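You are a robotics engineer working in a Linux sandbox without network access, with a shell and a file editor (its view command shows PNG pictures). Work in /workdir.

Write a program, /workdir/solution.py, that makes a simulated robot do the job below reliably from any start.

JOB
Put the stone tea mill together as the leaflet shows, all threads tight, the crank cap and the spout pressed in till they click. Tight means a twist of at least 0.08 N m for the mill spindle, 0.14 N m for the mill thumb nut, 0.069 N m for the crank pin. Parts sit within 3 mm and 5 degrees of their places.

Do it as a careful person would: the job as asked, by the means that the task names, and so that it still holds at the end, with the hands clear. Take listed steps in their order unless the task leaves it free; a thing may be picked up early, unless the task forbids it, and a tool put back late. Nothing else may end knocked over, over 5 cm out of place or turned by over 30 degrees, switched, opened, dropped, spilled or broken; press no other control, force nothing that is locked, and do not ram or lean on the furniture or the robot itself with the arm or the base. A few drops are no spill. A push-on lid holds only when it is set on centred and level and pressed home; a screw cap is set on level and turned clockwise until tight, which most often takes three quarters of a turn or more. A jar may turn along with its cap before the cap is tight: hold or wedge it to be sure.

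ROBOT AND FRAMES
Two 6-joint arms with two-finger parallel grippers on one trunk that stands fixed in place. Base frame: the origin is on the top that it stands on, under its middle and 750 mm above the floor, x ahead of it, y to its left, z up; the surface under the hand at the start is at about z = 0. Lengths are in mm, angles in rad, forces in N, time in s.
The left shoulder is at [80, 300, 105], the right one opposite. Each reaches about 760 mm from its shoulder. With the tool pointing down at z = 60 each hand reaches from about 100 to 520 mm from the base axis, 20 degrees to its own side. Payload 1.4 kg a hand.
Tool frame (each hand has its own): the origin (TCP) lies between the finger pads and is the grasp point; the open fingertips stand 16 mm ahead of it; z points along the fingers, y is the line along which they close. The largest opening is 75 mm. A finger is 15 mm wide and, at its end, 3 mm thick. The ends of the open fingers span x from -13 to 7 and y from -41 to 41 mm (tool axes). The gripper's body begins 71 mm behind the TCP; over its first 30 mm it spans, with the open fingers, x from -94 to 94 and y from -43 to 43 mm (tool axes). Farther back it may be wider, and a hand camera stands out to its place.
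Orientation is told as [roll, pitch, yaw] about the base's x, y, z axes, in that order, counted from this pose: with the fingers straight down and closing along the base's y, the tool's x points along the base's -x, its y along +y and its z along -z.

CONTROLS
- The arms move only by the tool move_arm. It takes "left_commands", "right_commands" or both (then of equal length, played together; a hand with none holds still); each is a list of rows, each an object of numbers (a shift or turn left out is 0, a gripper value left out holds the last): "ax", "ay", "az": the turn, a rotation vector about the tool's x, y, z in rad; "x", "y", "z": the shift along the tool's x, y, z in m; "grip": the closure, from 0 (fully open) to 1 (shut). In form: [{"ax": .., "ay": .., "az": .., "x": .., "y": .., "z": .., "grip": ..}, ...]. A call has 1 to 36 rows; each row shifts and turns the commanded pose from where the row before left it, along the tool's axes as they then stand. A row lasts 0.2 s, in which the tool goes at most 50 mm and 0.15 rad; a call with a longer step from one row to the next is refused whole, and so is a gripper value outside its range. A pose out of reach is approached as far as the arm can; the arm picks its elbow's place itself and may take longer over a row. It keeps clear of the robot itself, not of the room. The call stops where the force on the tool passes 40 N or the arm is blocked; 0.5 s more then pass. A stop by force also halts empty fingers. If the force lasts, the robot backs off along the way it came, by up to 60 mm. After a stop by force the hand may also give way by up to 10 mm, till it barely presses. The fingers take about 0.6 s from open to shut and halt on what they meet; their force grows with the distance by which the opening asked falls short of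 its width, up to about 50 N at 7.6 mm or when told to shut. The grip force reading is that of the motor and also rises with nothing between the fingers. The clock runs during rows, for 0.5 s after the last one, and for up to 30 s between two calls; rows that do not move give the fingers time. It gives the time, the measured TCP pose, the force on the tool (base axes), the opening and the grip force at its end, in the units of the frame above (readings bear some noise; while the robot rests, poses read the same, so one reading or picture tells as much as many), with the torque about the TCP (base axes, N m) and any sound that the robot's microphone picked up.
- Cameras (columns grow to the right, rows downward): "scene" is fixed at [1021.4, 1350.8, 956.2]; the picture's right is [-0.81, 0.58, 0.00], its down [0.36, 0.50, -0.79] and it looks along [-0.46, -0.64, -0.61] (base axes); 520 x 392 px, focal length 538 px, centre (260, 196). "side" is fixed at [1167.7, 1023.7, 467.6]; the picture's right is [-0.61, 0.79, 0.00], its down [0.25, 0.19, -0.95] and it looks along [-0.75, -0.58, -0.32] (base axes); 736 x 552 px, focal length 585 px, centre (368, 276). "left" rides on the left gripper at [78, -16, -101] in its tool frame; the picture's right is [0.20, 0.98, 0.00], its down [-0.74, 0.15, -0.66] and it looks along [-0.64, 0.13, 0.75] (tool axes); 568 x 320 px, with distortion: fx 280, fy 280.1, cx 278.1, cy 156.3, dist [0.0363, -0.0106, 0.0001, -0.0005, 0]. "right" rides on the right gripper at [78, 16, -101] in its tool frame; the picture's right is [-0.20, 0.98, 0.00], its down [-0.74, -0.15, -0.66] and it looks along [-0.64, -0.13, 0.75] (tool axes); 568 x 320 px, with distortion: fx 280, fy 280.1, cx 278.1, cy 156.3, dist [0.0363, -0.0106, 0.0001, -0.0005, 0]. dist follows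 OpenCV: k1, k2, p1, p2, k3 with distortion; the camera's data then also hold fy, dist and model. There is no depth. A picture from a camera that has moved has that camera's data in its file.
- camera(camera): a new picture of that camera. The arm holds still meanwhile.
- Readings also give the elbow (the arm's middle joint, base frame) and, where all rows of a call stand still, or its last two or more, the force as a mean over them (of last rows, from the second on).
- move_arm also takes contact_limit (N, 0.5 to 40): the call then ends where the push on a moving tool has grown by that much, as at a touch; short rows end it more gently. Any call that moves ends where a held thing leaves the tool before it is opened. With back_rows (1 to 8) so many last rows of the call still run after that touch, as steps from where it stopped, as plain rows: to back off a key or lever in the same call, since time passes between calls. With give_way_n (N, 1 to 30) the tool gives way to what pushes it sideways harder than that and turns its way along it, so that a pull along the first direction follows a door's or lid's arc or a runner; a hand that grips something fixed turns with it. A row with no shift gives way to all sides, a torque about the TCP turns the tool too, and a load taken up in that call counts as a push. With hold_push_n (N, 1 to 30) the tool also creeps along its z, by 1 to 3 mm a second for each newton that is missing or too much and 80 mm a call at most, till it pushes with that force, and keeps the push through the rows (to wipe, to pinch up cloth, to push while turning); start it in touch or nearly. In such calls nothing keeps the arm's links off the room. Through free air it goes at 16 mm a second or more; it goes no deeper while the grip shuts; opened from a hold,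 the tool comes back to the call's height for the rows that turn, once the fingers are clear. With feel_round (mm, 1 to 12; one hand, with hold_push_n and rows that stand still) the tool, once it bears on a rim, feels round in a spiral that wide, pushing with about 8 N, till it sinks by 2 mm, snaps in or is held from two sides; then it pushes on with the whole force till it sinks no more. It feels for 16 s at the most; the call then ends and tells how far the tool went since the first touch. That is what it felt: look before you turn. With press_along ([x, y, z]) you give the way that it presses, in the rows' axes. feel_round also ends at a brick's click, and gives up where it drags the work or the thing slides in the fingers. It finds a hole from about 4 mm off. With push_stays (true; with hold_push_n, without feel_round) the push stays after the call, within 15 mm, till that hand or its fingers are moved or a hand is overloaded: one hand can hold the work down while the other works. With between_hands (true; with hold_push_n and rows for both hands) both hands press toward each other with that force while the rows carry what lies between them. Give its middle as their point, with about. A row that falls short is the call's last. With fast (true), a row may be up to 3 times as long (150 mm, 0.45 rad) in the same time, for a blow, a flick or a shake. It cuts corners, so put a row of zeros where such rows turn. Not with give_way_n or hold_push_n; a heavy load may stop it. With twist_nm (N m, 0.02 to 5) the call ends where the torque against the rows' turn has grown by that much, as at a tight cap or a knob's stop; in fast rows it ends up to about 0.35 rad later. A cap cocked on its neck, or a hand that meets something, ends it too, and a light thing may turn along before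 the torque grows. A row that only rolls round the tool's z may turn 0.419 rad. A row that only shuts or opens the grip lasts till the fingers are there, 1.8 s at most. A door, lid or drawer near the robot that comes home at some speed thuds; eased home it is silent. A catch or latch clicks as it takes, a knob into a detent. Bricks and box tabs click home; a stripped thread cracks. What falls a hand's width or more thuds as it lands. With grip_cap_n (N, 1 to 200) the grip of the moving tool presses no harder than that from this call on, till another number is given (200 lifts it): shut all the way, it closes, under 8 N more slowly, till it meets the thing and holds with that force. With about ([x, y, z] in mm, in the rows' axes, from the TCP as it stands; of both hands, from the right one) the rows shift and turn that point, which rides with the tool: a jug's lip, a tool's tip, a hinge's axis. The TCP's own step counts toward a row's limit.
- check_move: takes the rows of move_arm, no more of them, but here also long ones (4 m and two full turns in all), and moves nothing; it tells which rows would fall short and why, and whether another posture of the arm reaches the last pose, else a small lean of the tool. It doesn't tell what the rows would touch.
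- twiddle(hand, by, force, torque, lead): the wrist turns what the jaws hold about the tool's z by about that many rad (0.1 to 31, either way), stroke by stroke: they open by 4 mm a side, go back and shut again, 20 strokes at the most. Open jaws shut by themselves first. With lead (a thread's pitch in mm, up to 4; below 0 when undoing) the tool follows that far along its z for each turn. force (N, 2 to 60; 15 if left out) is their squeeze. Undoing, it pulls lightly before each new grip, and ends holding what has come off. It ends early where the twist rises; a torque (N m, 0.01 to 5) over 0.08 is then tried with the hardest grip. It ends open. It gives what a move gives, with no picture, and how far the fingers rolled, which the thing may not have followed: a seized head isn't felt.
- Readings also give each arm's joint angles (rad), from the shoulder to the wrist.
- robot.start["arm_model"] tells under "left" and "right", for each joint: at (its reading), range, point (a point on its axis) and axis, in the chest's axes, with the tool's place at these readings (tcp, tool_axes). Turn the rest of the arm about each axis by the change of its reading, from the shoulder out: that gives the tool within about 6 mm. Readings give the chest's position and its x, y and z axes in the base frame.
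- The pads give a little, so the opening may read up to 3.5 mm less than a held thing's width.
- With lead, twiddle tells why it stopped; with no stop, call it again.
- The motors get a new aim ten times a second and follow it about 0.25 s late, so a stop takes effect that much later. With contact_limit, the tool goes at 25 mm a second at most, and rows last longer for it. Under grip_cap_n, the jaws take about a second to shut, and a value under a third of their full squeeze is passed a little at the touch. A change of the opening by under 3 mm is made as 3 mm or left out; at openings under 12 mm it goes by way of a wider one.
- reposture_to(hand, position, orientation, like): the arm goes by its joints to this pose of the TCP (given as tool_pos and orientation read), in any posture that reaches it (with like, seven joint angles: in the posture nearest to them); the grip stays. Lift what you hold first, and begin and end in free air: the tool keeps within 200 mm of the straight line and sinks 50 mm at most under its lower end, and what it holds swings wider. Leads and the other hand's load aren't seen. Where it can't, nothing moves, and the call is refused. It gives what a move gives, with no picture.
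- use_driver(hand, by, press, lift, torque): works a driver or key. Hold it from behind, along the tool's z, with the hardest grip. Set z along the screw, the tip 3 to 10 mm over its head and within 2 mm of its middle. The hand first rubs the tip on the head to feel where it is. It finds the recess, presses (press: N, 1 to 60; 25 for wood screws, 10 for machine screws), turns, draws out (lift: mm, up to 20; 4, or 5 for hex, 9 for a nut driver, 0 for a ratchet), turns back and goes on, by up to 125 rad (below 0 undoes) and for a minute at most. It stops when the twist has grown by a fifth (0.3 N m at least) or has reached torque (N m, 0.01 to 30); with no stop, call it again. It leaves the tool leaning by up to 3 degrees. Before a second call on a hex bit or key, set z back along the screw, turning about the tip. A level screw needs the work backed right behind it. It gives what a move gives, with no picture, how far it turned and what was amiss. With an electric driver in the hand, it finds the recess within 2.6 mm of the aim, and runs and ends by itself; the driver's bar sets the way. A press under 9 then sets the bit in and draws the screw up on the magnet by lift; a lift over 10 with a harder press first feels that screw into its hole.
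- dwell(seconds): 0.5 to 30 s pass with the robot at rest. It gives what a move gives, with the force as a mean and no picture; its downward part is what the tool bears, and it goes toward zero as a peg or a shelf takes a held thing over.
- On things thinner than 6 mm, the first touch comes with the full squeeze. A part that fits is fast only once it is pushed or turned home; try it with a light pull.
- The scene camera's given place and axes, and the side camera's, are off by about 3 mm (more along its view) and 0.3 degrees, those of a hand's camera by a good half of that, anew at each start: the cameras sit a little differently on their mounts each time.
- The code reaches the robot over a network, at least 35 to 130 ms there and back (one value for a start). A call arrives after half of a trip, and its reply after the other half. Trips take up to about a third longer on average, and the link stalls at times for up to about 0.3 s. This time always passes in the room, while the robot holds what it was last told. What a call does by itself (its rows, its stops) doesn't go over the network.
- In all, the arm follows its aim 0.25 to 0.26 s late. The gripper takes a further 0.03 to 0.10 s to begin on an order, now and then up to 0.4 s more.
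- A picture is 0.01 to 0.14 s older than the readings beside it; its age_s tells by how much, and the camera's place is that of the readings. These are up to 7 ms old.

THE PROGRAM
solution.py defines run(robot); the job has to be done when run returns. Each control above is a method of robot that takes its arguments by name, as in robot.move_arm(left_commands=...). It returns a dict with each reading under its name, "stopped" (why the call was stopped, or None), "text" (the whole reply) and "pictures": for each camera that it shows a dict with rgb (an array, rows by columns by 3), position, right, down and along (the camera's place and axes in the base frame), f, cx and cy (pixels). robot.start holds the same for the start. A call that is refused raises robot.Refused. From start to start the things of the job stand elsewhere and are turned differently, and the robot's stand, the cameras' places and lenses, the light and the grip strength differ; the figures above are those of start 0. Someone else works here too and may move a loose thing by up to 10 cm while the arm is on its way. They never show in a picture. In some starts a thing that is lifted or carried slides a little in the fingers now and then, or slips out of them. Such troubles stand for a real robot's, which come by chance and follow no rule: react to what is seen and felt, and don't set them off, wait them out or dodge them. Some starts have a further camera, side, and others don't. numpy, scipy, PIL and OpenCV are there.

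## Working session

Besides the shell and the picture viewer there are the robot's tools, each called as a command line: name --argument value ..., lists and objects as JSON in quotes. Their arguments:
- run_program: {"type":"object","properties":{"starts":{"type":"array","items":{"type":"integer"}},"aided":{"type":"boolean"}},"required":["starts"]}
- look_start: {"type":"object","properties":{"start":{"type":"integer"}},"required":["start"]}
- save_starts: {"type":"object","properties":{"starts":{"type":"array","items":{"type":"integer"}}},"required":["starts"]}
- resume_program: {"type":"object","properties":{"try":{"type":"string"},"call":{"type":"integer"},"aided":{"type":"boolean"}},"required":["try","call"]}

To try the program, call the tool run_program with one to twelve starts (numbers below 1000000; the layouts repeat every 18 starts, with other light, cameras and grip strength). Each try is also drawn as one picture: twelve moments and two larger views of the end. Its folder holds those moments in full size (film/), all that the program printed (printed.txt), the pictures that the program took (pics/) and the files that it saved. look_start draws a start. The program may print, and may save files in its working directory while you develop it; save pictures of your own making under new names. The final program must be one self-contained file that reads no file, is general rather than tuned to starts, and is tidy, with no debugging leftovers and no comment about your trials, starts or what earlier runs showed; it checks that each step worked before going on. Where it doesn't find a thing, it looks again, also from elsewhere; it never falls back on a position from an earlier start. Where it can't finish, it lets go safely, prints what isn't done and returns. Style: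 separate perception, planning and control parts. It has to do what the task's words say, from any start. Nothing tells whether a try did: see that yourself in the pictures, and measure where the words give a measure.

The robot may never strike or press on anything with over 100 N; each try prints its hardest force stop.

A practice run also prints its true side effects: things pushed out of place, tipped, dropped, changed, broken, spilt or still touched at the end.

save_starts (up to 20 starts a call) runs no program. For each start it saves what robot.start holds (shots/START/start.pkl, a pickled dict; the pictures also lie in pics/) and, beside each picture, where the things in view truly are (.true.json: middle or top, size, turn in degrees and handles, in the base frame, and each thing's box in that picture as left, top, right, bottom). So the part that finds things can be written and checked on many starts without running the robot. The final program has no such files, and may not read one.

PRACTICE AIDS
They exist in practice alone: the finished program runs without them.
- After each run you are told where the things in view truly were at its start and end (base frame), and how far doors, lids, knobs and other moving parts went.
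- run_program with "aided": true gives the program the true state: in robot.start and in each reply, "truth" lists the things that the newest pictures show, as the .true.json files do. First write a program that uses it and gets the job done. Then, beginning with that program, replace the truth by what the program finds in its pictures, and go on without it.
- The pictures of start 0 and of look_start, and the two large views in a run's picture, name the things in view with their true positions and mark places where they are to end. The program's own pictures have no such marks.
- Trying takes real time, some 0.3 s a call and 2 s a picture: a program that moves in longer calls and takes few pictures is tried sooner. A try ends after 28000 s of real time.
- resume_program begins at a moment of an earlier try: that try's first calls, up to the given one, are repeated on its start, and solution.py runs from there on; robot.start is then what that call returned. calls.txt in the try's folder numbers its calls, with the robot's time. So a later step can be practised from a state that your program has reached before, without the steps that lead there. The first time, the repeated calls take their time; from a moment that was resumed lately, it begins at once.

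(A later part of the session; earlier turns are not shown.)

```bash
cd /workdir && cat src/35_finding.py src/50_control.py
```

```text
def tint(colours):
    """Redness, greenness and brightness, on a scale on which the exposure is a mere shift."""
    red, green, blue = np.moveaxis(np.log(np.asarray(colours, np.float32) + 10), -1, 0)
    return np.stack([red - blue, green - (red + blue) / 2, (red + green + blue) / 3], -1)


def likeness(colours, wanted):
    wanted = tint(wanted)
    misses = (tint(colours) - wanted) / (0.25 * np.abs(wanted) * (1, 0.6, 0) + (0.1, 0.03, 0.35))
    return 1 / (1 + (misses ** 2).sum(-1) / 6) ** 2


class Finder:
    """Finds things anywhere in a picture: patches of their colour are tried with their edges."""

    LARGE = (("leaflet",), ("mill base",), ("peg board",), ("paper cup", "other paper cup"))
    LEVELS = (0, 10, 17.4, 68.2, 100, 131.1)
    YAWS = np.arange(-180, 180, 15) * DEG
    CELLS = np.moveaxis(np.mgrid[80:500:5.0, -800:800:5.0, :1][..., 0], 0, -1)
    LIKELY, CERTAIN = 0.5, 0.68

    def __init__(self, scene, fixtures):
        self.scene, self.fixtures, self.scores = scene, np.array(fixtures), {}
        self.stands = list(fixtures)
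        self.dark, self.sightings = np.zeros((2, *self.CELLS.shape[:2]), np.float32)

    def scan(self, view):
        """Fit the things that are sure to a picture, and search it for all others, the large ones first."""
        scene = self.scene
        scene.observe(view, [thing for thing in scene.in_view(view)
                             if thing.trust == Thing.SURE and not thing.rides_on(Tool)], 0.5)
        small = [name for name in PATCHES if name not in sum(self.LARGE, ())]
        for names in (*self.LARGE, small):
            things = [scene[name] for name in names]
            for thing in things:
                if thing.trust == Thing.LOST:
                    self._try_haunts(view, thing)
            self._search(view, [thing for thing in things if thing.trust < Thing.SURE])
        if scene["crank"].trust < Thing.SURE and not scene["crank"].lost:
            self._find_crank(view)
        self._note_gaps(view)
        self.stands += [point[:2] for thing in scene.found if thing.trust == Thing.SURE and not thing.parent
                        for point in carry(thing.pose, thing.outline[thing.outline[:, 2] < 5])]

    def on_table(self, places):
        """Which places lie among those on which something has been seen to stand."""
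        return Delaunay(self.stands).find_simplex(places[:, :2]) >= 0

    def flaws(self, places):
        """How likely the table is, round each place, to have a gap that a small part could fall into."""
        flaws = cv2.blur((self.dark + 0.05) / (self.sightings + 0.5), (17, 17))
        rows, columns = np.round((places - self.CELLS[0, 0])[:, :2] / 5).astype(int).T
        return flaws[rows.clip(0, len(flaws) - 1), columns.clip(0, flaws.shape[1] - 1)]

    def _note_gaps(self, view):
        camera = view.camera.pose
        shown = view.covers(camera, self.CELLS)
        shown[shown] = self.scene.open_to(camera[:3, 3], self.CELLS[shown], tolerance=3)
        brightness = (40 * tint(view.read(view.pixels(camera, self.CELLS)))[..., 2]).astype(np.uint8)
        self.dark += shown & (brightness + 16.0 < cv2.medianBlur(brightness, 15))
        self.sightings += shown

    def _try_haunts(self, view, thing):
        before = self.scene.state
        for host, local in thing.haunts:
            if not host.lost:
                thing.put(host, local, spread(1, 2, 0.02, 0.03 * (thing.name in TURNED)))
                thing.trust = Thing.SURE
                if self.shown(view, thing) > 0.5 and self._sharp(view, thing):
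                    share = self.scene.observe(view, [thing], 0).get(thing, 0)
                    if share * self._colour_fit(view, thing) ** 0.2 > self.LIKELY:
                        return
                self.scene.state = before

    def _find_crank(self, view):
        """Try the runner at every turn."""
        scene, runner, crank = self.scene, self.scene["runner stone"], self.scene["crank"]
        before, fits = scene.state, []
        for swing in np.arange(-180, 180, 10) * DEG:
            runner.loosen(spread(0, 0, 0, 0.05), twist=np.r_[0, 0, 0, 0, 0, swing])
            if self.shown(view, crank) > 0.4:
                shares = scene.observe(view, scene.family(crank), 0)
                fits.append((np.mean(list(shares.values()) or [0]), scene.state))
            scene.state = before
        share, state = max(fits, key=lambda fit: fit[0], default=(0, before))
        if share >= self.CERTAIN and self._sharp(view, runner):
            scene.state, crank.trust = state, Thing.SURE

    def _search(self, view, things):
        """Let the things compete for the places at which the picture shows one of them. A thing that was
        sighted before keeps its pose, unless the picture shows it better or shows that it isn't there."""
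        former = {thing: thing.pose for thing in things if thing.trust}
        sharp = [thing for thing in former if self._sharp(view, thing)]
        expected = [thing for thing in sharp if self.shown(view, thing) > 0.9]
        for thing in things:
            thing.trust = Thing.LOST
        claims = [(0, thing, None) for thing in former if thing not in expected]
        for thing in things:
            for score, frame in self._matches(view, thing, former.get(thing)):
                stays = thing in former and separation(former[thing], frame)[0] < 50
                better = (thing not in former or thing in expected or score > self.scores.get(thing, 0)
                          or stays and thing in sharp and score >= self.CERTAIN)
                if better or stays:
                    claims.append((score + 0.01 * (thing in former) * (1 if stays else -1), thing,
                                   frame if better else None))
        for score, thing, frame in sorted(claims, key=lambda claim: -claim[0]):
            if thing.trust == Thing.LOST and self._vacant(thing, thing.pose if frame is None else frame):
                thing.trust = Thing.SIGHTED
                if frame is not None:
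                    self.scores[thing] = score
                    if self._adopt(view, thing, frame) >= self.CERTAIN and self._sharp(view, thing):
                        thing.trust = Thing.SURE

    def _adopt(self, view, thing, frame):
        """Take a thing to be at this pose and fit it there. Return how well the picture bears that out."""
        thing.trust = Thing.LOST
        support = self.scene.ground(frame[None, :3, 3])[1][0] if frame[2, 3] > 1 else None
        thing.put(None, frame, spread(20, 0.3, 0.002, 0.1 * (thing.name in TURNED)))
        thing.trust, family = Thing.SIGHTED, self.scene.family(thing)
        shares = self.scene.observe(view, [thing], 0, near=True)
        if len(family) > 1:
            shares.update(self.scene.observe(view, family, 0, near=True))
        if support:
            thing.hand_to(support, np.zeros(6))
        if thing not in shares or self.shown(view, thing) < 0.6:
            return 0.0
        riders = np.mean([shares.get(rider, 0.3) for rider in family[1:] or family])
        return (shares[thing] + riders) / 2 * self._colour_fit(view, thing) ** min(0.3, 12 / thing.size)

    def shown(self, view, thing):
        """The share of a thing that lies open in the picture."""
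        camera, points = view.camera.pose, carry(thing.pose, (3 * thing.corners + thing.middle) / 4)
        return np.mean(view.covers(camera, points)
                       & self.scene.open_to(camera[:3, 3], points, self.scene.family(thing)))

    @staticmethod
    def _sharp(view, thing):
        scale = view.focal[0] / np.linalg.norm(carry(thing.pose, thing.middle) - view.camera.pose[:3, 3])
        return scale > 0.48 or scale * thing.size > 35

    @staticmethod
    def _colour_fit(view, thing):
        colour, middle, radius = PATCHES[thing.name]
        points = carry(thing.pose, np.mgrid[-3:4, -3:4, -1:2].reshape(3, -1).T * radius / 4 + middle)
        camera = view.camera.pose
        fits = likeness(view.read(view.pixels(camera, points[None]))[0], colour)[view.covers(camera, points)]
        return np.percentile(fits, 65) if len(fits) else 0.0

    def _vacant(self, thing, frame):
        points = carry(frame, 0.6 * thing.corners + 0.4 * thing.middle)
        return (np.linalg.norm(frame[:2, 3] - self.fixtures, axis=1).min() > 70
                and all(other.distance(points).min() > -3 for other in self.scene.found))

    def _patches(self, view, thing):
        """Where in the room the picture shows a patch of a thing's colour, the clearest first."""
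        colour, (_, _, height), radius = PATCHES[thing.name]
        step, camera = max(radius / (8 if thing.name in CORES else 4), 3), view.camera.pose
        grid = np.mgrid[-60 - radius:700 + radius:step, -1050:1050:step, height:height + 1]
        grid = np.moveaxis(grid[..., 0], 0, -1)
        colours, covered = view.read(view.pixels(camera, grid)), view.covers(camera, grid)
        responses = []
        for wanted, size in [(colour, radius)] + ([CORES[thing.name]] if thing.name in CORES else []):
            like = (likeness(colours, wanted) * covered).astype(np.float32)
            inner, outer = (cv2.GaussianBlur(like, (0, 0), width * size / step) for width in (0.55, 1.4))
            responses.append(np.maximum(inner - 0.8 * outer, 0))
        response = np.prod(responses, 0) ** (1 / len(responses))
        peaks = (response == cv2.dilate(response, np.ones((5, 5)))) & (response > 0.06)
        eye, levels = camera[:3, 3], np.array(self.LEVELS if thing.handled else [0])
        rays = grid[peaks][np.argsort(-response[peaks])[:40], None] - eye
        places = (eye + rays * (1 - levels / (eye[2] - height))[:, None]).reshape(-1, 3)
        borne = np.abs(self.scene.ground(places)[0] + height - places[:, 2]) < 2
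        return places[borne & self.scene.open_to(eye, places, tolerance=radius)]

    def _slide(self, view, thing, frame, size, reach):
        """Slide a thing's edges over the picture, shrunk till the thing's radius is some size pixels, by up to
        reach times that radius. Return the best score and the pose that goes with it."""
        camera, middle = view.camera.pose, carry(frame, thing.middle)
        radius = thing.size * view.focal[0] / np.linalg.norm(middle - camera[:3, 3])
        level = max(0, round(np.log2(radius / size)))
        shape = thing.shape + (SHAPES["crank"] if thing.name == "runner stone" else [])
        edges = Edges(view, camera, shape, frame, [(shape, frame)], spacing=2.5 * 2 ** level)
        if len(edges) < 12:
            return 0.0, frame
        reach = int(reach * radius / 2 ** level) + 2
        scores = cv2.GaussianBlur(edges.scores(view, reach, 70, level), (0, 0), 0.6)
        offset = (np.array(np.unravel_index(scores.argmax(), scores.shape))[::-1] - reach) * 2 ** level
        ray = camera[:3, :3] @ view.rays(view.pixels(camera, middle) + offset)[0]
        return scores.max(), shift(*camera[:3, 3] + ray * (middle[2] - camera[2, 3]) / ray[2] - middle) @ frame

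    def _matches(self, view, thing, former):
        """Poses at which the picture shows the thing, with their scores."""
        turned, patch = thing.name in TURNED, np.array(PATCHES[thing.name][1])
        frames = [upright(*place, yaw) @ shift(*-patch) for place in self._patches(view, thing)[:5 if turned else 10]
                  for yaw in (self.YAWS if turned else [0])] + [former] * (former is not None)
        rough = sorted((self._slide(view, thing, frame, 16, 0.6) for frame in frames), key=lambda match: -match[0])
        before, matches = self.scene.state, []
        for frame in itertools.islice((frame for score, frame in rough if score and self._vacant(thing, frame)), 4):
            outline, frame = max((self._slide(view, thing, frame @ upright(yaw=yaw * DEG), 40, 0.1)
                                  for yaw in ((-7, -3.5, 0, 3.5, 7) if turned else [0])), key=lambda match: match[0])
            fit = self._adopt(view, thing, frame)
            if fit >= self.LIKELY:
                matches.append((fit + 0.4 * (outline - 0.7), frame))
            self.scene.state = before
        return matches
# ======================================================================================================
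# Control
# ======================================================================================================

class Arm:
    """One arm. Goals are true poses; the commands and readings behind them stay in here."""

    STIFFNESS = np.array([80, 80, 80, 10, 10, 10]) * 1000.0
    MOST_STRAIN = 20.0

    def __init__(self, robot, side, scene):
        self.robot, self.side = robot, side
        self.lift, self.lift_point, self.clicked = 0.0, PAD, False
        self.reply, self.aim, self.failures = robot.start, None, []
        self.kinematics = Kinematics(robot.start, side)
        self.command = self._reading()
        self.tool = Tool(scene.estimate, self.kinematics, self.command)
        self.mount, self.pictures = inverse(self.command) @ picture_pose(robot.start["pictures"][side]), 1
        self.camera = Frame(scene.estimate)
        self.camera.put(self.tool, self.mount, spread(1.5, 1.8, 0.004, 0.004))
        self.lens = View(robot.start["pictures"][side], self.camera, hand_shape(FULL_GAP))
        self.fingers = Thing(scene.estimate, "fingers", finger_shape(FULL_GAP))
        self.fingers.put(self.tool, np.eye(4), spread(0.2, 0.3, 0, 0))

    def sense(self, name):
        return np.array(self.reply[f"{self.side}_{name}"], float)

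    def _reading(self):
        return pose(Rotation.from_euler("xyz", self.sense("orientation")).as_matrix() @ DOWN, self.sense("tool_pos"))

    @property
    def pose(self):
        return self.tool.pose

    @property
    def gap(self):
        return float(self.sense("finger_gap"))

    @property
    def holds(self):
        """Whether something keeps the closing fingers apart."""
        return self.gap > 2.5

    def spans(self, width):
        """Whether the fingers stand as they would on a thing of this width."""
        return abs(self.gap + 1 - width) < 4

    def view(self):
        picture = self.robot.camera(camera=self.side)["pictures"][self.side]
        self.pictures += 1
        self.mount = blend(self.mount, inverse(self._reading()) @ picture_pose(picture), 1 / self.pictures)
        self.tool.read(picture_pose(picture) @ inverse(self.mount))
        return View(picture, self.camera, hand_shape(self.gap))

    def _rows(self, commands):
        rows = []
        for before, after in zip([self.command] + commands, commands):
            step = inverse(before) @ after
            values = np.r_[step[:3, 3] / 1000, turn_vector(step[:3, :3])]
            rows.append(dict(zip(("x", "y", "z", "ax", "ay", "az"), values.tolist())))
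        return rows

    def attempt(self, commands, gaps=None, **options):
        """Send commanded poses, with finger openings by row number. Return why it stopped early, or None."""
        for first in range(0, len(commands), 36):
            batch = commands[first:first + 36]
            rows = self._rows(batch)
            for number, gap in (gaps or {}).items():
                if first <= number < first + 36:
                    rows[number - first]["grip"] = float(np.clip(1 - gap / FULL_GAP, 0, 1))
            try:
                self.reply = self.robot.move_arm(**{f"{self.side}_commands": rows}, **options)
            except self.robot.Refused as refusal:
                return f"refused a move ({refusal})"
            self.tool.read(self._reading())
            self.command = batch[-1]
            self.clicked |= bool(re.search(r"heard:.*(click|snap)", self.reply["text"]))
            if self.reply["stopped"]:
                self.command, self.lift = self.tool.reading, 0.0
                return self.reply["stopped"]
            if "out of reach" in self.reply["text"]:
                self.command = self.slack
                if separation(self.command, batch[-1])[0] > 12:
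                    return "is at the end of its reach"
        return None

    def play(self, commands, gaps=None, **options):
        why = self.attempt(commands, gaps, **options)
        if why:
            raise (Trouble if "left the tool" in why else Blocked)(f"the {self.side} arm {why}")

    def allows(self, commands):
        """Whether the robot would follow these commands all the way."""
        some = [commands[k] for k in np.unique(np.linspace(0, len(commands) - 1, 30).round().astype(int))]
        try:
            return "fall short" not in self.robot.check_move(**{f"{self.side}_commands": self._rows(some)})["text"]
        except self.robot.Refused:
            return True

    def open(self, gap):
        self.play([self.command], {0: gap})

    def close(self, force):
        self.play([self.command], {0: 0.0}, grip_cap_n=force)

    def _yield(self, angles, lift):
        """By how much the commands have to lead the joints for the hand to bear an upward force."""
        tool, points, axes = self.kinematics.forward(angles)
        return (np.cross(carry(tool, self.lift_point) - points, lift * UP) * axes).sum(1) / self.STIFFNESS

    def _posture(self, angles):
        """The command for joint angles, as far as their ranges allow."""
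        return self.kinematics.forward(np.clip(angles, self.kinematics.low + 0.01, self.kinematics.high - 0.01))[0]

    @property
    def slack(self):
        """The command under which the hand stays where it is and bears nothing but its load."""
        return self._posture(self.tool.angles + self._yield(self.tool.angles, self.lift))

    @property
    def strain(self):
        """How far the hand is kept from where the command would bring it."""
        return separation(self.command, self.slack)[0]

    def relax(self):
        self.play(straight(self.command, self.slack, 15))

    def resync(self):
        """In free air a large lag means that a stop has left the robot with another command than noted here."""
        distance, angle = separation(self.command, self.slack)
        if distance > 11 or angle > 0.05:
            self.command = self.slack

    def bearing(self, lift, point=None):
        """Commands by which the hand, where it is, takes up a weight (below 0: presses down) at a tool point."""
        angles = self.kinematics.solve(self.command)[0] - self._yield(self.tool.angles, self.lift)
        self.lift, self.lift_point = lift, self.lift_point if point is None else point
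        return straight(self.command, self._posture(angles + self._yield(self.tool.angles, lift)), 8)

    def joint_path(self, stops):
        """Commands that pass the true poses, with the joints turning evenly in between."""
        angles = self.kinematics.solve(np.array([self.command] + [self.tool.reading_for(stop) for stop in stops]))[0]
        angles[1:] += [self._yield(row, self.lift) for row in angles[1:]]
        commands = []
        for a, b in zip(angles, angles[1:]):
            count = int(np.ceil(np.abs(b - a).max() / 0.14))
            while count:
                shares = np.r_[0, np.arange(count + 1) + 0.5, count + 1] / (count + 1)
                poses = [self.kinematics.forward(a + share * (b - a))[0] for share in shares]
                excess = max(max(length / 42, swing / 0.13) for length, swing in map(separation, poses, poses[1:]))
                if excess <= 1:
                    commands += poses[1:] if np.abs(b - a).max() > 0.005 else []
                    break
                count = int(np.ceil(count * excess))
        return commands or [self.command]

    def command_for(self, goal):
        """The command that brings the hand to a true pose, if the arm lags behind it as it does now."""
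        commanded, wanted = self.kinematics.solve(np.array([self.command, self.tool.reading_for(goal)]))[0]
        return self._posture(commanded + wanted - self.tool.angles)

    def go(self, goal, step=20.0, **options):
        """Move straight to a pose."""
        self.play(straight(self.command, self.command_for(goal), step), **options)

    def slide(self, offset, step=10.0, **options):
        self.play(straight(self.command, shift(*offset) @ self.command, step), **options)

    def settle(self, goal, point, across, along, tries=3):
        """Nudge the hand until a point of the tool is where it would be at the goal."""
        for _ in range(tries):
            miss = carry(goal, point) - carry(self.pose, point)
            if np.hypot(*miss[:2]) < across and abs(miss[2]) < along:
                break
            if self.strain > self.MOST_STRAIN:
                raise Trouble(f"something is in the {self.side} hand's way")
            self.slide(miss * (1, 1, abs(miss[2]) > along))
```

```bash
cd /workdir && sed -n 1,290p src/60_job.py
```

```text
# ======================================================================================================
# The job
# ======================================================================================================

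class Skills:
    """Looking and moving about. One arm works at a time, while the other rests."""

    GOOD = 0.5
    SLIDE = np.array([2.0, 0.15, 2.5, 0.004, 0.04, 0.004])

    def __init__(self, robot):
        self.robot, self.scene = robot, Scene()
        self.arms, self.active = [Arm(robot, side, self.scene) for side in ("left", "right")], None
        self.overhead = Frame(self.scene.estimate)
        self.overhead.put(None, picture_pose(robot.start["pictures"]["scene"]), spread(3, 5, 0.005, 0.005))
        self.finder = Finder(self.scene, [(0, 0)] + [arm.kinematics.base for arm in self.arms])
        self.planner = Planner(self.scene, self.arms, self.finder)
        self.mill, self.runner, self.crank = (self.scene[name] for name in ("mill base", "runner stone", "crank"))
        self.glances = Counter()

    # ---- looking -------------------------------------------------------------------------------------

    def calibrate(self, arm, view):
        """Fit the open fingers, which tells where the camera sits on the hand."""
        hand, view.hand, arm.fingers.shape = view.hand, None, finger_shape(arm.gap)
        self.scene.observe(view, [arm.fingers], 0.55)
        view.hand = hand

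    def guesses(self, thing):
        """Allow for a slight chance move of a thing, and list the larger ones that it may have made, each with
        its handicap. A held thing drops between the fingers or, less likely, tips there."""
        def turned(what, sigmas, swings):
            return [(0.1, partial(what.loosen, sigmas, None, np.r_[0, 0, 0, 0, 0, swing])) for swing in swings]

        if isinstance(thing.parent, Tool):
            thing.loosen(0.08 * self.SLIDE, shift(*PAD))
            plumb = pose(turn((0, np.arctan2(*-thing.parent.pose[2, (0, 2)]), 0)), PAD)
            overlap = carry(thing.pose, thing.corners)[:, 2].max() - carry(thing.parent.pose, TIP)[2]
            drops = [(0.1, partial(thing.loosen, np.r_[0.1 * drop, 0.15, 1, 0.004, 0.002 * drop, 0.004], plumb,
                                   np.r_[0, 0, drop, 0, 0, 0])) for drop in np.arange(3.5, overlap, 2.0)]
            return drops + [(0.22, partial(thing.loosen, self.SLIDE, plumb, np.r_[0, 0, drop, 0, swing, 0]))
                            for drop in (0, 5) for swing in (0, 0.1, -0.1, 0.2, -0.2, 0.3, -0.3)]
        if thing is self.crank:
            self.runner.loosen(spread(0, 0, 0, 0.02))
            return turned(self.runner, spread(0, 0, 0, 0.05), (0.1, -0.1, 0.22, -0.22, 0.34, -0.34))
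        thing.loosen(spread(0.5, 0.03, 0, 0.005 * (thing.name in TURNED)))
        return turned(thing, spread(3.5, 0.1, 0, 0.03 * (thing.name in TURNED)), [0] + [np.pi] * (thing.name == SPOUT))

    def look(self, arm, *needed):
        """Take a picture and fit all that it shows; the needed things have to be found in it."""
        scene, view = self.scene, arm.view()
        guesses = {thing: self.guesses(thing) for thing in needed}
        groups = {thing: [thing] for thing in needed}
        if self.crank in needed:
            groups[self.crank] += [rider for rider in scene.family(self.crank)[1:] if rider not in needed]
        others = [thing for thing in scene.in_view(view)
                  if thing not in sum(groups.values(), []) and not thing.rides_on(arm.tool)]
        for thing, share in scene.observe(view, others, self.GOOD).items():
            if share < 0.2 and not thing.parent and self.finder.shown(view, thing) > 0.95:
                self.doubt(thing)
        for thing in needed:
            held = thing.parent is arm.tool
            share = scene.choose(view, groups[thing], guesses[thing], 0.45)
            if held and (share < 0.25 or not arm.holds):
                raise Trouble(f"the {thing.name} has slipped")
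            if not held and share < 0.45:
                self.doubt(thing)
                raise Trouble(f"the {thing.name} isn't where it was")
            thing.trust = Thing.SURE
        return view

    def bearers(self, thing):
        """The crank, if the thing goes round with it."""
        return [self.crank] * (thing is self.crank or thing.rides_on(self.crank))

    def doubt(self, thing):
        """Have a thing searched for again. One on a peg may have been moved with its board."""
        if thing.parent is self.scene["peg board"]:
            self.doubt(thing.parent)
        thing.trust = Thing.LOST if thing.parent and thing is not self.crank else Thing.SIGHTED
        self.glances[thing] = 0

    def look_out(self, arm, tool):
        loaded = any(thing.parent is arm.tool for thing in self.scene.found)
        self.travel(arm, tool, None if loaded else FULL_GAP)

    def inspect(self, thing):
        """Look at a thing from a place that shows it well."""
        arm, tool = self.planner.close_up([(thing, thing.pose)], self.active)
        self.look_out(arm, tool)
        self.look(arm, thing)

    def leads(self, wanted):
        """The things that deserve a closer look, each with the pose at which to look for it."""
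        leads = [(thing, thing.pose) for thing in self.scene.found
                 if thing.trust == Thing.SIGHTED and self.glances[thing] < (1 if thing.name in BYSTANDERS else 3)]
        for thing in wanted:
            haunts = [host.pose @ local for host, local in thing.haunts if not host.lost]
            if thing.trust == Thing.LOST and self.glances[thing] < len(haunts):
                leads.append((thing, haunts[self.glances[thing]]))
        return sorted(leads, key=lambda lead: (lead[0].name in BYSTANDERS, self.glances[lead[0]]))

    def survey(self, wanted):
        """Look round, from ever new places, until the wanted things are found and nothing is in doubt."""
        table = table_points(self.arms)
        seen, overhead_turn = np.zeros(len(table)), 4 if self.active else 0
        for count in range(30):
            lost = [thing for thing in wanted if thing.lost or thing.trust < Thing.SURE and thing.name not in BYSTANDERS]
            leads = self.leads(wanted)
            if not lost and not leads:
                return
            if count == overhead_turn:
                self.park()
                self.finder.scan(View(self.robot.camera(camera="scene")["pictures"]["scene"], self.overhead))
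                continue
            if leads:
                self.glances[leads[0][0]] += 1
                arm, tool = self.planner.close_up(leads, self.active)
            else:
                middles = [thing.pose[:3, 3] for thing in lost + [self.mill] if thing.known][:1]
                worths = 0.05 + sum(1 / (1 + ((table - middle) ** 2).sum(1) / 200 ** 2) for middle in middles)
                detail = 0.9 if min(thing.size for thing in lost) < 60 else 0.4
                arm, tool, shown = self.planner.viewpoint(table, worths + 0 * seen, seen, detail, self.active)
                if np.maximum(shown - seen, 0).sum() < 8:
                    return
                seen = np.maximum(seen, shown)
            arm.failures.append((tool, 1.0))
            with suppress(Blocked):
                self.look_out(arm, tool)
            self.finder.scan(self.active.view())

    # ---- moving about --------------------------------------------------------------------------------

    def travel(self, arm, goal, gap=None, then=None):
        """Go to a pose by a clear way, if the robot can follow it and go on from there to the pose then."""
        if self.active not in (None, arm):
            self.park()
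        self.active, arm.aim = arm, goal if then is None else then
        arm.resync()
        onward = [] if then is None else [arm.tool.reading_for(then)]
        for stops in itertools.islice(self.planner.room(arm).route(goal, max(gap or 0, arm.gap)), 5):
            commands = arm.joint_path(stops)
            if arm.allows(commands + onward):
                row = sum(separation(commands[0], command)[0] < 40 for command in commands[:-1][:6])
                arm.play(commands, {} if gap is None else {row: gap})
                return arm.resync()
        raise Blocked(f"the {arm.side} arm has no clear way")

    def park(self):
        if self.active:
            self.travel(self.active, rest_pose(self.active))
        self.active = None

    def reach_for(self, arm, thing, grasp, gap):
        """Bring the open hand round a thing; grasp is the tool's pose in the thing's frame."""
        planned = thing.pose @ grasp
        self.travel(arm, self.planner.room(arm).backed(planned, 70), gap, planned)
        self.calibrate(arm, self.look(arm, *self.bearers(thing), thing))
        distance, angle = separation(planned, thing.pose @ grasp)
        if distance > 15 or angle > 15 * DEG:
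            raise Trouble(f"the {thing.name} lies otherwise than planned")
        arm.go(thing.pose @ grasp @ shift(z=-26))
        self.look(arm, thing)
        arm.go(thing.pose @ grasp @ shift(z=-6))
        arm.go(thing.pose @ grasp)
        arm.settle(thing.pose @ grasp, PAD, 1.3, 1.3, 2)

    def let_go(self, arm, gap):
        if arm.lift:
            arm.play(arm.bearing(0.0))
        arm.tool.load = 0.0
        arm.open(gap)
        arm.go(self.planner.room(arm).backed(arm.pose, 50), 15)


class Assembly(Skills):
    """The leaflet's steps. Each raises Trouble where it goes wrong, and can be taken up again from there."""

    ATTEMPTS = 7
    PROBES = ((0, 0), (0, 0), (1.5, 0), (-1.5, 0), (0, 1.5), (0, -1.5), (3, 0), (-3, 0))

    def __init__(self, robot):
        super().__init__(robot)
        self.done, self.turned = set(), 0.0

    # ---- carrying ------------------------------------------------------------------------------------

    def pick(self, step, arm, grasp):
        thing = self.scene[step.name]
        self.reach_for(arm, thing, grasp, opening(step))
        thing.handled = True
        arm.close(step.force)
        if not arm.spans(step.width):
            self.doubt(thing)
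            raise Trouble(f"the fingers missed the {thing.name}")
        support, askew = thing.parent, np.arcsin(grasp[2, 1])
        thing.hand_to(arm.tool, spread(0.4, 0.3, 0.01, 0))
        thing.loosen(np.array([0, 1.5, 0, 0.01 + abs(askew) / 2, 0, 0.01]), shift(*PAD),
                     np.r_[0, 0, 0, -askew / 2, 0, 0])
        thing.loosen(spread(0, 0, 0, 0.02 * (thing.name in TURNED)))
        if support is self.scene["peg board"]:
            support.loosen(spread(1.5, 0, 0, 0.02))
        self.lift(step, arm)
        self.look(arm, thing)

    def lift(self, step, arm):
        """Take up the held part's weight and raise it straight off what it stands on."""
        thing = self.scene[step.name]
        beside, above, _ = self.misfit(step)
        rise = step.clear - above if beside < 15 else 40 - thing.pose[2, 3] if thing.pose[2, 3] < 25 else 15
        arm.tool.load = step.weight / 6
        start, taut = arm.pose, arm.bearing(step.weight, carry(thing.local, (0, 0, thing.middle[2])))
        arm.play(taut + straight(taut[-1], shift(z=np.clip(rise, 0, 16)) @ taut[-1], 4))
        if rise > 16:
            arm.go(shift(z=rise) @ start)

    def put_down(self, step, arm, stop):
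        """Leave the held part on the table."""
        thing = self.scene[step.name]
        self.travel(arm, shift(z=30) @ stop @ inverse(thing.local), then=stop @ inverse(thing.local))
        self.look(arm, thing)
        arm.go(shift(z=8) @ stop @ inverse(thing.local))
        arm.slide((-3 - thing.pose[2, 3]) * UP, 4)
        thing.put(None, upright(*thing.pose[:2, 3], 0, yaw_of(thing.pose)),
                  spread(2.5, 0.3, 0.002, 0.03 * (thing.name in TURNED)))
        self.let_go(arm, release(step))

    def set_on(self, step, arm, landing):
        """Lower the held part onto its seat. Where it stops at the mouth, probe round about."""
        thing, host = self.scene[step.name], self.scene[step.host]

        def goal(height, aside=(0, 0)):
            tool = self.planner.seat(step) @ shift(step.out, 0, height) @ landing @ inverse(thing.local)
            back = unit(tool[:3, 0] * (1, 1, 0))
            return shift(*aside[0] * back + aside[1] * np.cross(UP, back)) @ tool

        def line_up(tool, tolerance):
            arm.go(tool)
            arm.settle(tool, thing.local[:3, 3], tolerance, 2.5)

        def lower(height, pace):
            arm.slide((height - self.misfit(step)[1]) * UP, pace)

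        def entered():
            beside, above, _ = self.misfit(step)
            return self.clicked(step) or beside < 7 and above < max(step.mouth - 3, (step.mouth + step.rest) / 2)

        self.travel(arm, goal(step.clear), then=goal(step.rest))
        self.look(arm, thing, self.mill, *self.bearers(host))
        if step.clear > step.mouth + 20:
            line_up(goal(step.clear - 4), 2.0)
        for aside in self.PROBES:
            line_up(goal(step.mouth + 6), 1.5)
            self.look(arm, thing, *self.bearers(host))
            line_up(goal(step.mouth + 3, aside), 0.7)
            lower(step.mouth - 8, 3)
            if step.snug:
                self.push(arm, thing.local[:3, 3], 32, lambda force: force >= 8 and not entered())
            if entered():
                break
        else:
            raise Trouble(f"the {thing.name} doesn't go on the {host.name}")
        if step.out:
            arm.slide(-(step.out + 3) * self.mill.pose[:3, 0], 2)
        while self.misfit(step)[1] > step.rest + 14:
            height = self.misfit(step)[1] - 11
            arm.go(goal(height), 4)
            if self.misfit(step)[1] > height + 7:
                arm.relax()
                break
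        else:
            lower(min(step.rest - 4, self.misfit(step)[1]), 6)
        here = inverse(host.pose) @ thing.pose
        thing.put(host, upright(*step.seat, yaw_of(here)) @ shift(z=np.clip(self.misfit(step)[1], 0, step.rest + 1)),
                  spread(0.7 + step.out, 2, 0.015, 0.02 * (thing.name in TURNED)))
        self.let_go(arm, release(step))

    def misfit(self, step):
        """How far a part lies beside its seat and above it, and how much it tilts."""
        here = inverse(self.planner.seat(step)) @ self.scene[step.name].pose
        return np.hypot(*here[:2, 3]), here[2, 3], tilt_of(here)

    def seated(self, step):
        thing, (beside, above, tilt) = self.scene[step.name], self.misfit(step)
        slack = 2 if step.finish == "press" else 1
        return thing.parent is self.scene[step.host] and (self.clicked(step) or (
            beside < 4.5 and -4 < above < step.rest + 3.5 * slack and tilt < 5 * DEG * slack))

    def clicked(self, step):
        return step.finish == "press" and any(arm.clicked for arm in self.arms)
```

```bash
cd /workdir && sed -n 290,570p src/60_job.py
```

```text
        return step.finish == "press" and any(arm.clicked for arm in self.arms)

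    def bring(self, step):
        """Take a part to its seat, by way of the table where no single grasp serves."""
        thing, seat = self.scene[step.name], (self.scene[step.host], shift(*step.seat) @ shift(z=step.rest))
        self.turned = 0.0
        for _ in range(4):
            stop = None
            if thing.rides_on(Tool):
                arm, = (arm for arm in self.arms if arm.tool is thing.parent)
            else:
                transfer = self.planner.transfer(step)
                arm, stop = transfer.arm, transfer.stop
                self.pick(step, arm, transfer.grasp)
            landing = self.planner.landing(step, arm) if stop is None else None
            if landing is None:
                self.put_down(step, arm, self.planner.put_aside(step, arm) if stop is None else stop)
                continue
            thing.haunts = [seat] + [haunt for haunt in thing.haunts if haunt[0] is not seat[0]]
            self.set_on(step, arm, landing)
            self.look(arm, *self.bearers(thing), thing)
            if self.seated(step):
                return
            break
        raise Trouble(f"the {thing.name} isn't on its seat")

    # ---- turning and pressing ------------------------------------------------------------------------

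    @staticmethod
    def arc(arm, place, grasp, start, end, angle=0.14):
        """Commands that swing the hand round the upright axis through a place."""
        lag = (arm.command - arm.tool.reading)[2, 3]
        azimuths = np.linspace(start, end, 2 + int(abs(end - start) / angle))[1:]
        return [shift(z=lag) @ arm.tool.reading_for(upright(*place, azimuth) @ grasp) for azimuth in azimuths]

    def take_for_turning(self, step, gap):
        """Bring an open hand round a seated part. Return the arm, the tool's pose at azimuth 0 over the part's
        foot, and the least, the present and the greatest azimuth."""
        thing = self.scene[step.name]
        arm, lean, *ends = self.planner.strokes(step)
        grasp, middle = hold(step.tip, lean), np.mean(ends)
        self.reach_for(arm, thing, inverse(thing.pose) @ upright(*thing.pose[:3, 3], middle) @ grasp, gap)
        for k, way in enumerate((-1, 1)):
            while not arm.allows(self.arc(arm, thing.pose[:3, 3], grasp, middle, ends[k] + 0.05 * way)):
                ends[k] -= 0.15 * way
                if (ends[k] - middle) * way < 0:
                    raise Blocked(f"the {arm.side} arm can't turn the {thing.name}")
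        return arm, grasp, ends[0], middle, ends[1]

    def screw(self, step):
        """Turn a part stroke by stroke until it is down and the twist has stayed high for three strokes."""
        thing, gap = self.scene[step.name], step.width + 18
        arm, grasp, low, middle, high = self.take_for_turning(step, gap)

        def tool(azimuth):
            return upright(*thing.pose[:3, 3], azimuth) @ grasp

        def azimuth():
            return middle + wrap(yaw_of(arm.pose @ inverse(grasp)) - middle)

        start, firm = middle, 0
        for count in range(20 + int(50 / (high - low))):
            arm.close(step.force)
            if not arm.spans(step.width):
                self.doubt(thing)
                raise Trouble(f"the fingers missed the {thing.name}")
            end = max(low, start - 0.45) if firm else low
            why = arm.attempt([arm.command] + self.arc(arm, thing.pose[:3, 3], grasp, start, end),
                              **({} if firm else dict(twist_nm=0.12)))
            if why and "torque" not in why:
                raise Blocked(f"the {arm.side} arm {why}")
            turned = start - azimuth()
            self.turned += turned
            firm = firm + 1 if why or arm.sense("ft_torque")[2] > 0.13 else 0
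            if not firm and self.misfit(step)[1] > 0:
                thing.nominal = shift(z=-0.9 * turned / (2 * np.pi)) @ thing.nominal
            if count % 4 == 0 or firm:
                thing.loosen(spread(0.3, 0.5, 0.005, 0))
                self.look(arm, *self.bearers(thing))
            if firm >= 3:
                if self.turned > 5.5 * 2 * np.pi or self.misfit(step)[1] < 1.5:
                    return self.let_go(arm, release(step))
                firm = 0
            arm.open(gap)
            start = min(high, azimuth() + 0.45) if firm else high
            arm.play(straight(arm.command, arm.command_for(tool(azimuth())))
                     + self.arc(arm, thing.pose[:3, 3], grasp, azimuth(), start, 0.25), fast=True)
            arm.settle(tool(start), PAD, 2.2, 1.5, 1)
        raise Trouble(f"the {thing.name} doesn't get tight")

    def align(self, step):
        """Turn the runner by its hub until the crank points away from the spout."""
        for _ in range(6):
            self.inspect(self.crank)
            miss = wrap(yaw_of(self.mill.pose) - yaw_of(self.runner.pose))
            if abs(miss) < (6 if step is RUNNER else 2.5) * DEG:
                return
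            arm, grasp, low, middle, high = self.take_for_turning(RUNNER, opening(RUNNER))
            swing, place = np.clip(miss, low - high, high - low), self.runner.pose[:3, 3]
            start = np.clip(middle, low - min(swing, 0), high - max(swing, 0))
            arm.play([arm.command] + self.arc(arm, place, grasp, middle, start))
            arm.close(45)
            self.runner.loosen(spread(0.3, 0.2, 0.003, 0.05), twist=np.r_[0, 0, 0, 0, 0, 0.93 * swing])
            arm.play(self.arc(arm, place, grasp, start, start + swing))
            arm.open(opening(RUNNER))
            arm.play(self.arc(arm, place, grasp, start + swing, middle))
            self.let_go(arm, opening(RUNNER))
        raise Trouble("the crank doesn't turn")

    def swing(self, _step):
        """Where no hand could bring the spout in level, push the mill round by its board's front corner."""
        for _ in range(3):
            angle = self.planner.swing()
            if abs(angle) < DEG:
                return
            self.shove(angle)

    def shove(self, angle):
        """Keep asking the hand to be a little inside the board: the push grows until the mill gives way."""
        mill, way = self.mill, np.sign(angle)
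        arm, tool = self.planner.shove(angle)
        goal, lever = yaw_of(mill.pose) + angle, CORNER[0] - PIVOT[0, 3]

        def inside(depth, height=0.0):
            return mill.pose @ shift(0, way * depth, height) @ tool

        self.travel(arm, self.planner.room(arm).backed(inside(-16, 20), 30), 0.0, inside(-16))
        self.look(arm, mill)
        arm.go(inside(-16, 20))
        arm.go(inside(-16), 8)
        arm.settle(inside(-16), TIP, 3, 1.5)
        arm.go(inside(0), 6)
        for _ in range(14 + int(abs(angle) * lever / 6)):
            arm.go(inside(10), 6)
            _, depth, rise = carry(inverse(mill.pose) @ arm.pose, TIP) - carry(tool, TIP)
            if rise > 8:
                break
            swing = way * max(way * depth, 0) / lever
            mill.loosen(spread(30 * abs(swing), 0, 0, 0.4 * abs(swing)), mill.local @ PIVOT, np.r_[0, 0, 0, 0, 0, swing])
            self.look(arm, mill)
            if way * wrap(goal - yaw_of(mill.pose)) < DEG:
                break
        arm.relax()
        arm.go(inside(-14))
        arm.go(inside(-14, 25))
        self.inspect(mill)

    @staticmethod
    def push(arm, point, most, enough=lambda force: False):
        """Press down at a point of the tool, harder and harder, until it clicks or the hand slips off."""
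        start = carry(arm.pose, point)
        for force in range(4, most + 1, 4):
            if (arm.clicked or arm.attempt(arm.bearing(-force, point)) or enough(force)
                    or np.linalg.norm(carry(arm.pose, point) - start) > 15 or arm.sense("ft_force")[2] > 34):
                break
        arm.attempt(arm.bearing(0.0))

    def press(self, step):
        """Push a part home with the shut fingertips."""
        thing = self.scene[step.name]
        if not self.clicked(step):
            arm, tool = self.planner.poke(step)
            above = self.planner.seat(step) @ shift(z=20) @ tool
            self.travel(arm, self.planner.room(arm).backed(above, 25), 0.0, self.planner.seat(step) @ tool)
            self.look(arm, *self.bearers(thing), thing)
            above = self.planner.seat(step) @ shift(z=14) @ tool
            arm.go(above)
            arm.settle(above, TIP, 1.0, 3)
            arm.go(self.planner.seat(step) @ tool, 5)
            self.push(arm, TIP, 44)
            arm.slide(20 * UP)
            arm.go(self.planner.room(arm).backed(arm.pose, 30))
            thing.loosen(spread(1, 2, 0.03, 0))
            self.look(arm, *self.bearers(thing), thing)
        if not self.clicked(step):
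            raise Trouble(f"the {thing.name} doesn't click")

    # ---- the steps -----------------------------------------------------------------------------------

    def work(self, step):
        """Do what is left of a step."""
        thing = self.scene[step.name]
        self.survey([self.mill, thing])
        for needed in (self.mill, thing):
            if needed.lost:
                raise Trouble(f"the {needed.name} isn't to be found")
        if self.seated(step):
            self.inspect(thing)
        if not self.seated(step):
            self.done.discard(step)
            if step.prepare and not thing.rides_on(Tool):
                getattr(self, step.prepare)(step)
            self.bring(step)
        if step not in self.done:
            if step.finish:
                getattr(self, step.finish)(step)
            turn_left = yaw_of(thing.local) * (step is RUNNER)
            thing.put(thing.parent, upright(*step.seat, turn_left), spread(0.4, 0.4, 0.004, 0.02 * (step is RUNNER)))
            self.done.add(step)

    def recover(self, step, trouble):
        """Get the working hand clear, and note what has become of the part."""
        arm, thing = self.active, self.scene[step.name]
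        if arm is None:
            return
        if arm.aim is not None:
            arm.failures.append((arm.aim, 2 * BARRED if isinstance(trouble, Blocked) else 2.0))
        held = thing.parent is arm.tool
        arm.play([arm.command] * 3)
        if arm.strain > 10:
            arm.relax()
        if held:
            if arm.holds:
                return self.lift(step, arm)
            thing.put(None, shift(*thing.pose[:2, 3]), np.zeros(6))
            thing.trust, self.glances[thing] = Thing.LOST, 0
        if held or self.planner.room(arm).judge(arm.pose[None], FULL_GAP)[0][0] < 25:
            self.let_go(arm, max(arm.gap, release(step)))

    def fit(self, step):
        """Work at a step until it is done. Return what stands in the way, or None."""
        trouble = None
        for arm in self.arms:
            arm.failures, arm.clicked = [], False
        for _ in range(self.ATTEMPTS):
            try:
                return self.work(step)
            except Trouble as caught:
                trouble = caught
                with suppress(Trouble):
                    self.recover(step, trouble)
        return trouble

    def review(self, step):
        """Look at a loose part once more, and put it back if it has been moved. Return what is amiss, or None."""
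        thing = self.scene[step.name]
        with suppress(Trouble):
            return self.inspect(thing)
        with suppress(Trouble):
            self.survey([thing])
        if thing.lost:
            return Trouble("it can't be seen on its seat")
        return self.fit(step) if self.misfit(step)[0] > 15 else None

    def leave(self):
        """Put down what is still held, and take the hands away."""
        for step in STEPS:
            for arm in self.arms:
                if self.scene[step.name].parent is arm.tool:
                    with suppress(Trouble):
                        self.put_down(step, arm, self.planner.put_aside(step, arm))
        with suppress(Trouble):
            self.park()

    def run(self):
        for arm in self.arms:
            arm.play(straight(arm.command, rest_pose(arm)))
        with suppress(Trouble):
            self.survey(list(self.scene.things.values()))
        for act, step in [(self.fit, step) for step in STEPS] + [(self.review, LID), (self.review, SIEVE)]:
            trouble = act(step)
            if trouble:
                self.done.discard(step)
                print(f"Stopped at the {step.name}: {trouble}.")
                break
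        self.leave()
        missing = [step.name for step in STEPS if step not in self.done]
        print("Not fitted: " + ", ".join(missing) + "." if missing else "The mill is put together.")


def run(robot):
    Assembly(robot).run()
```

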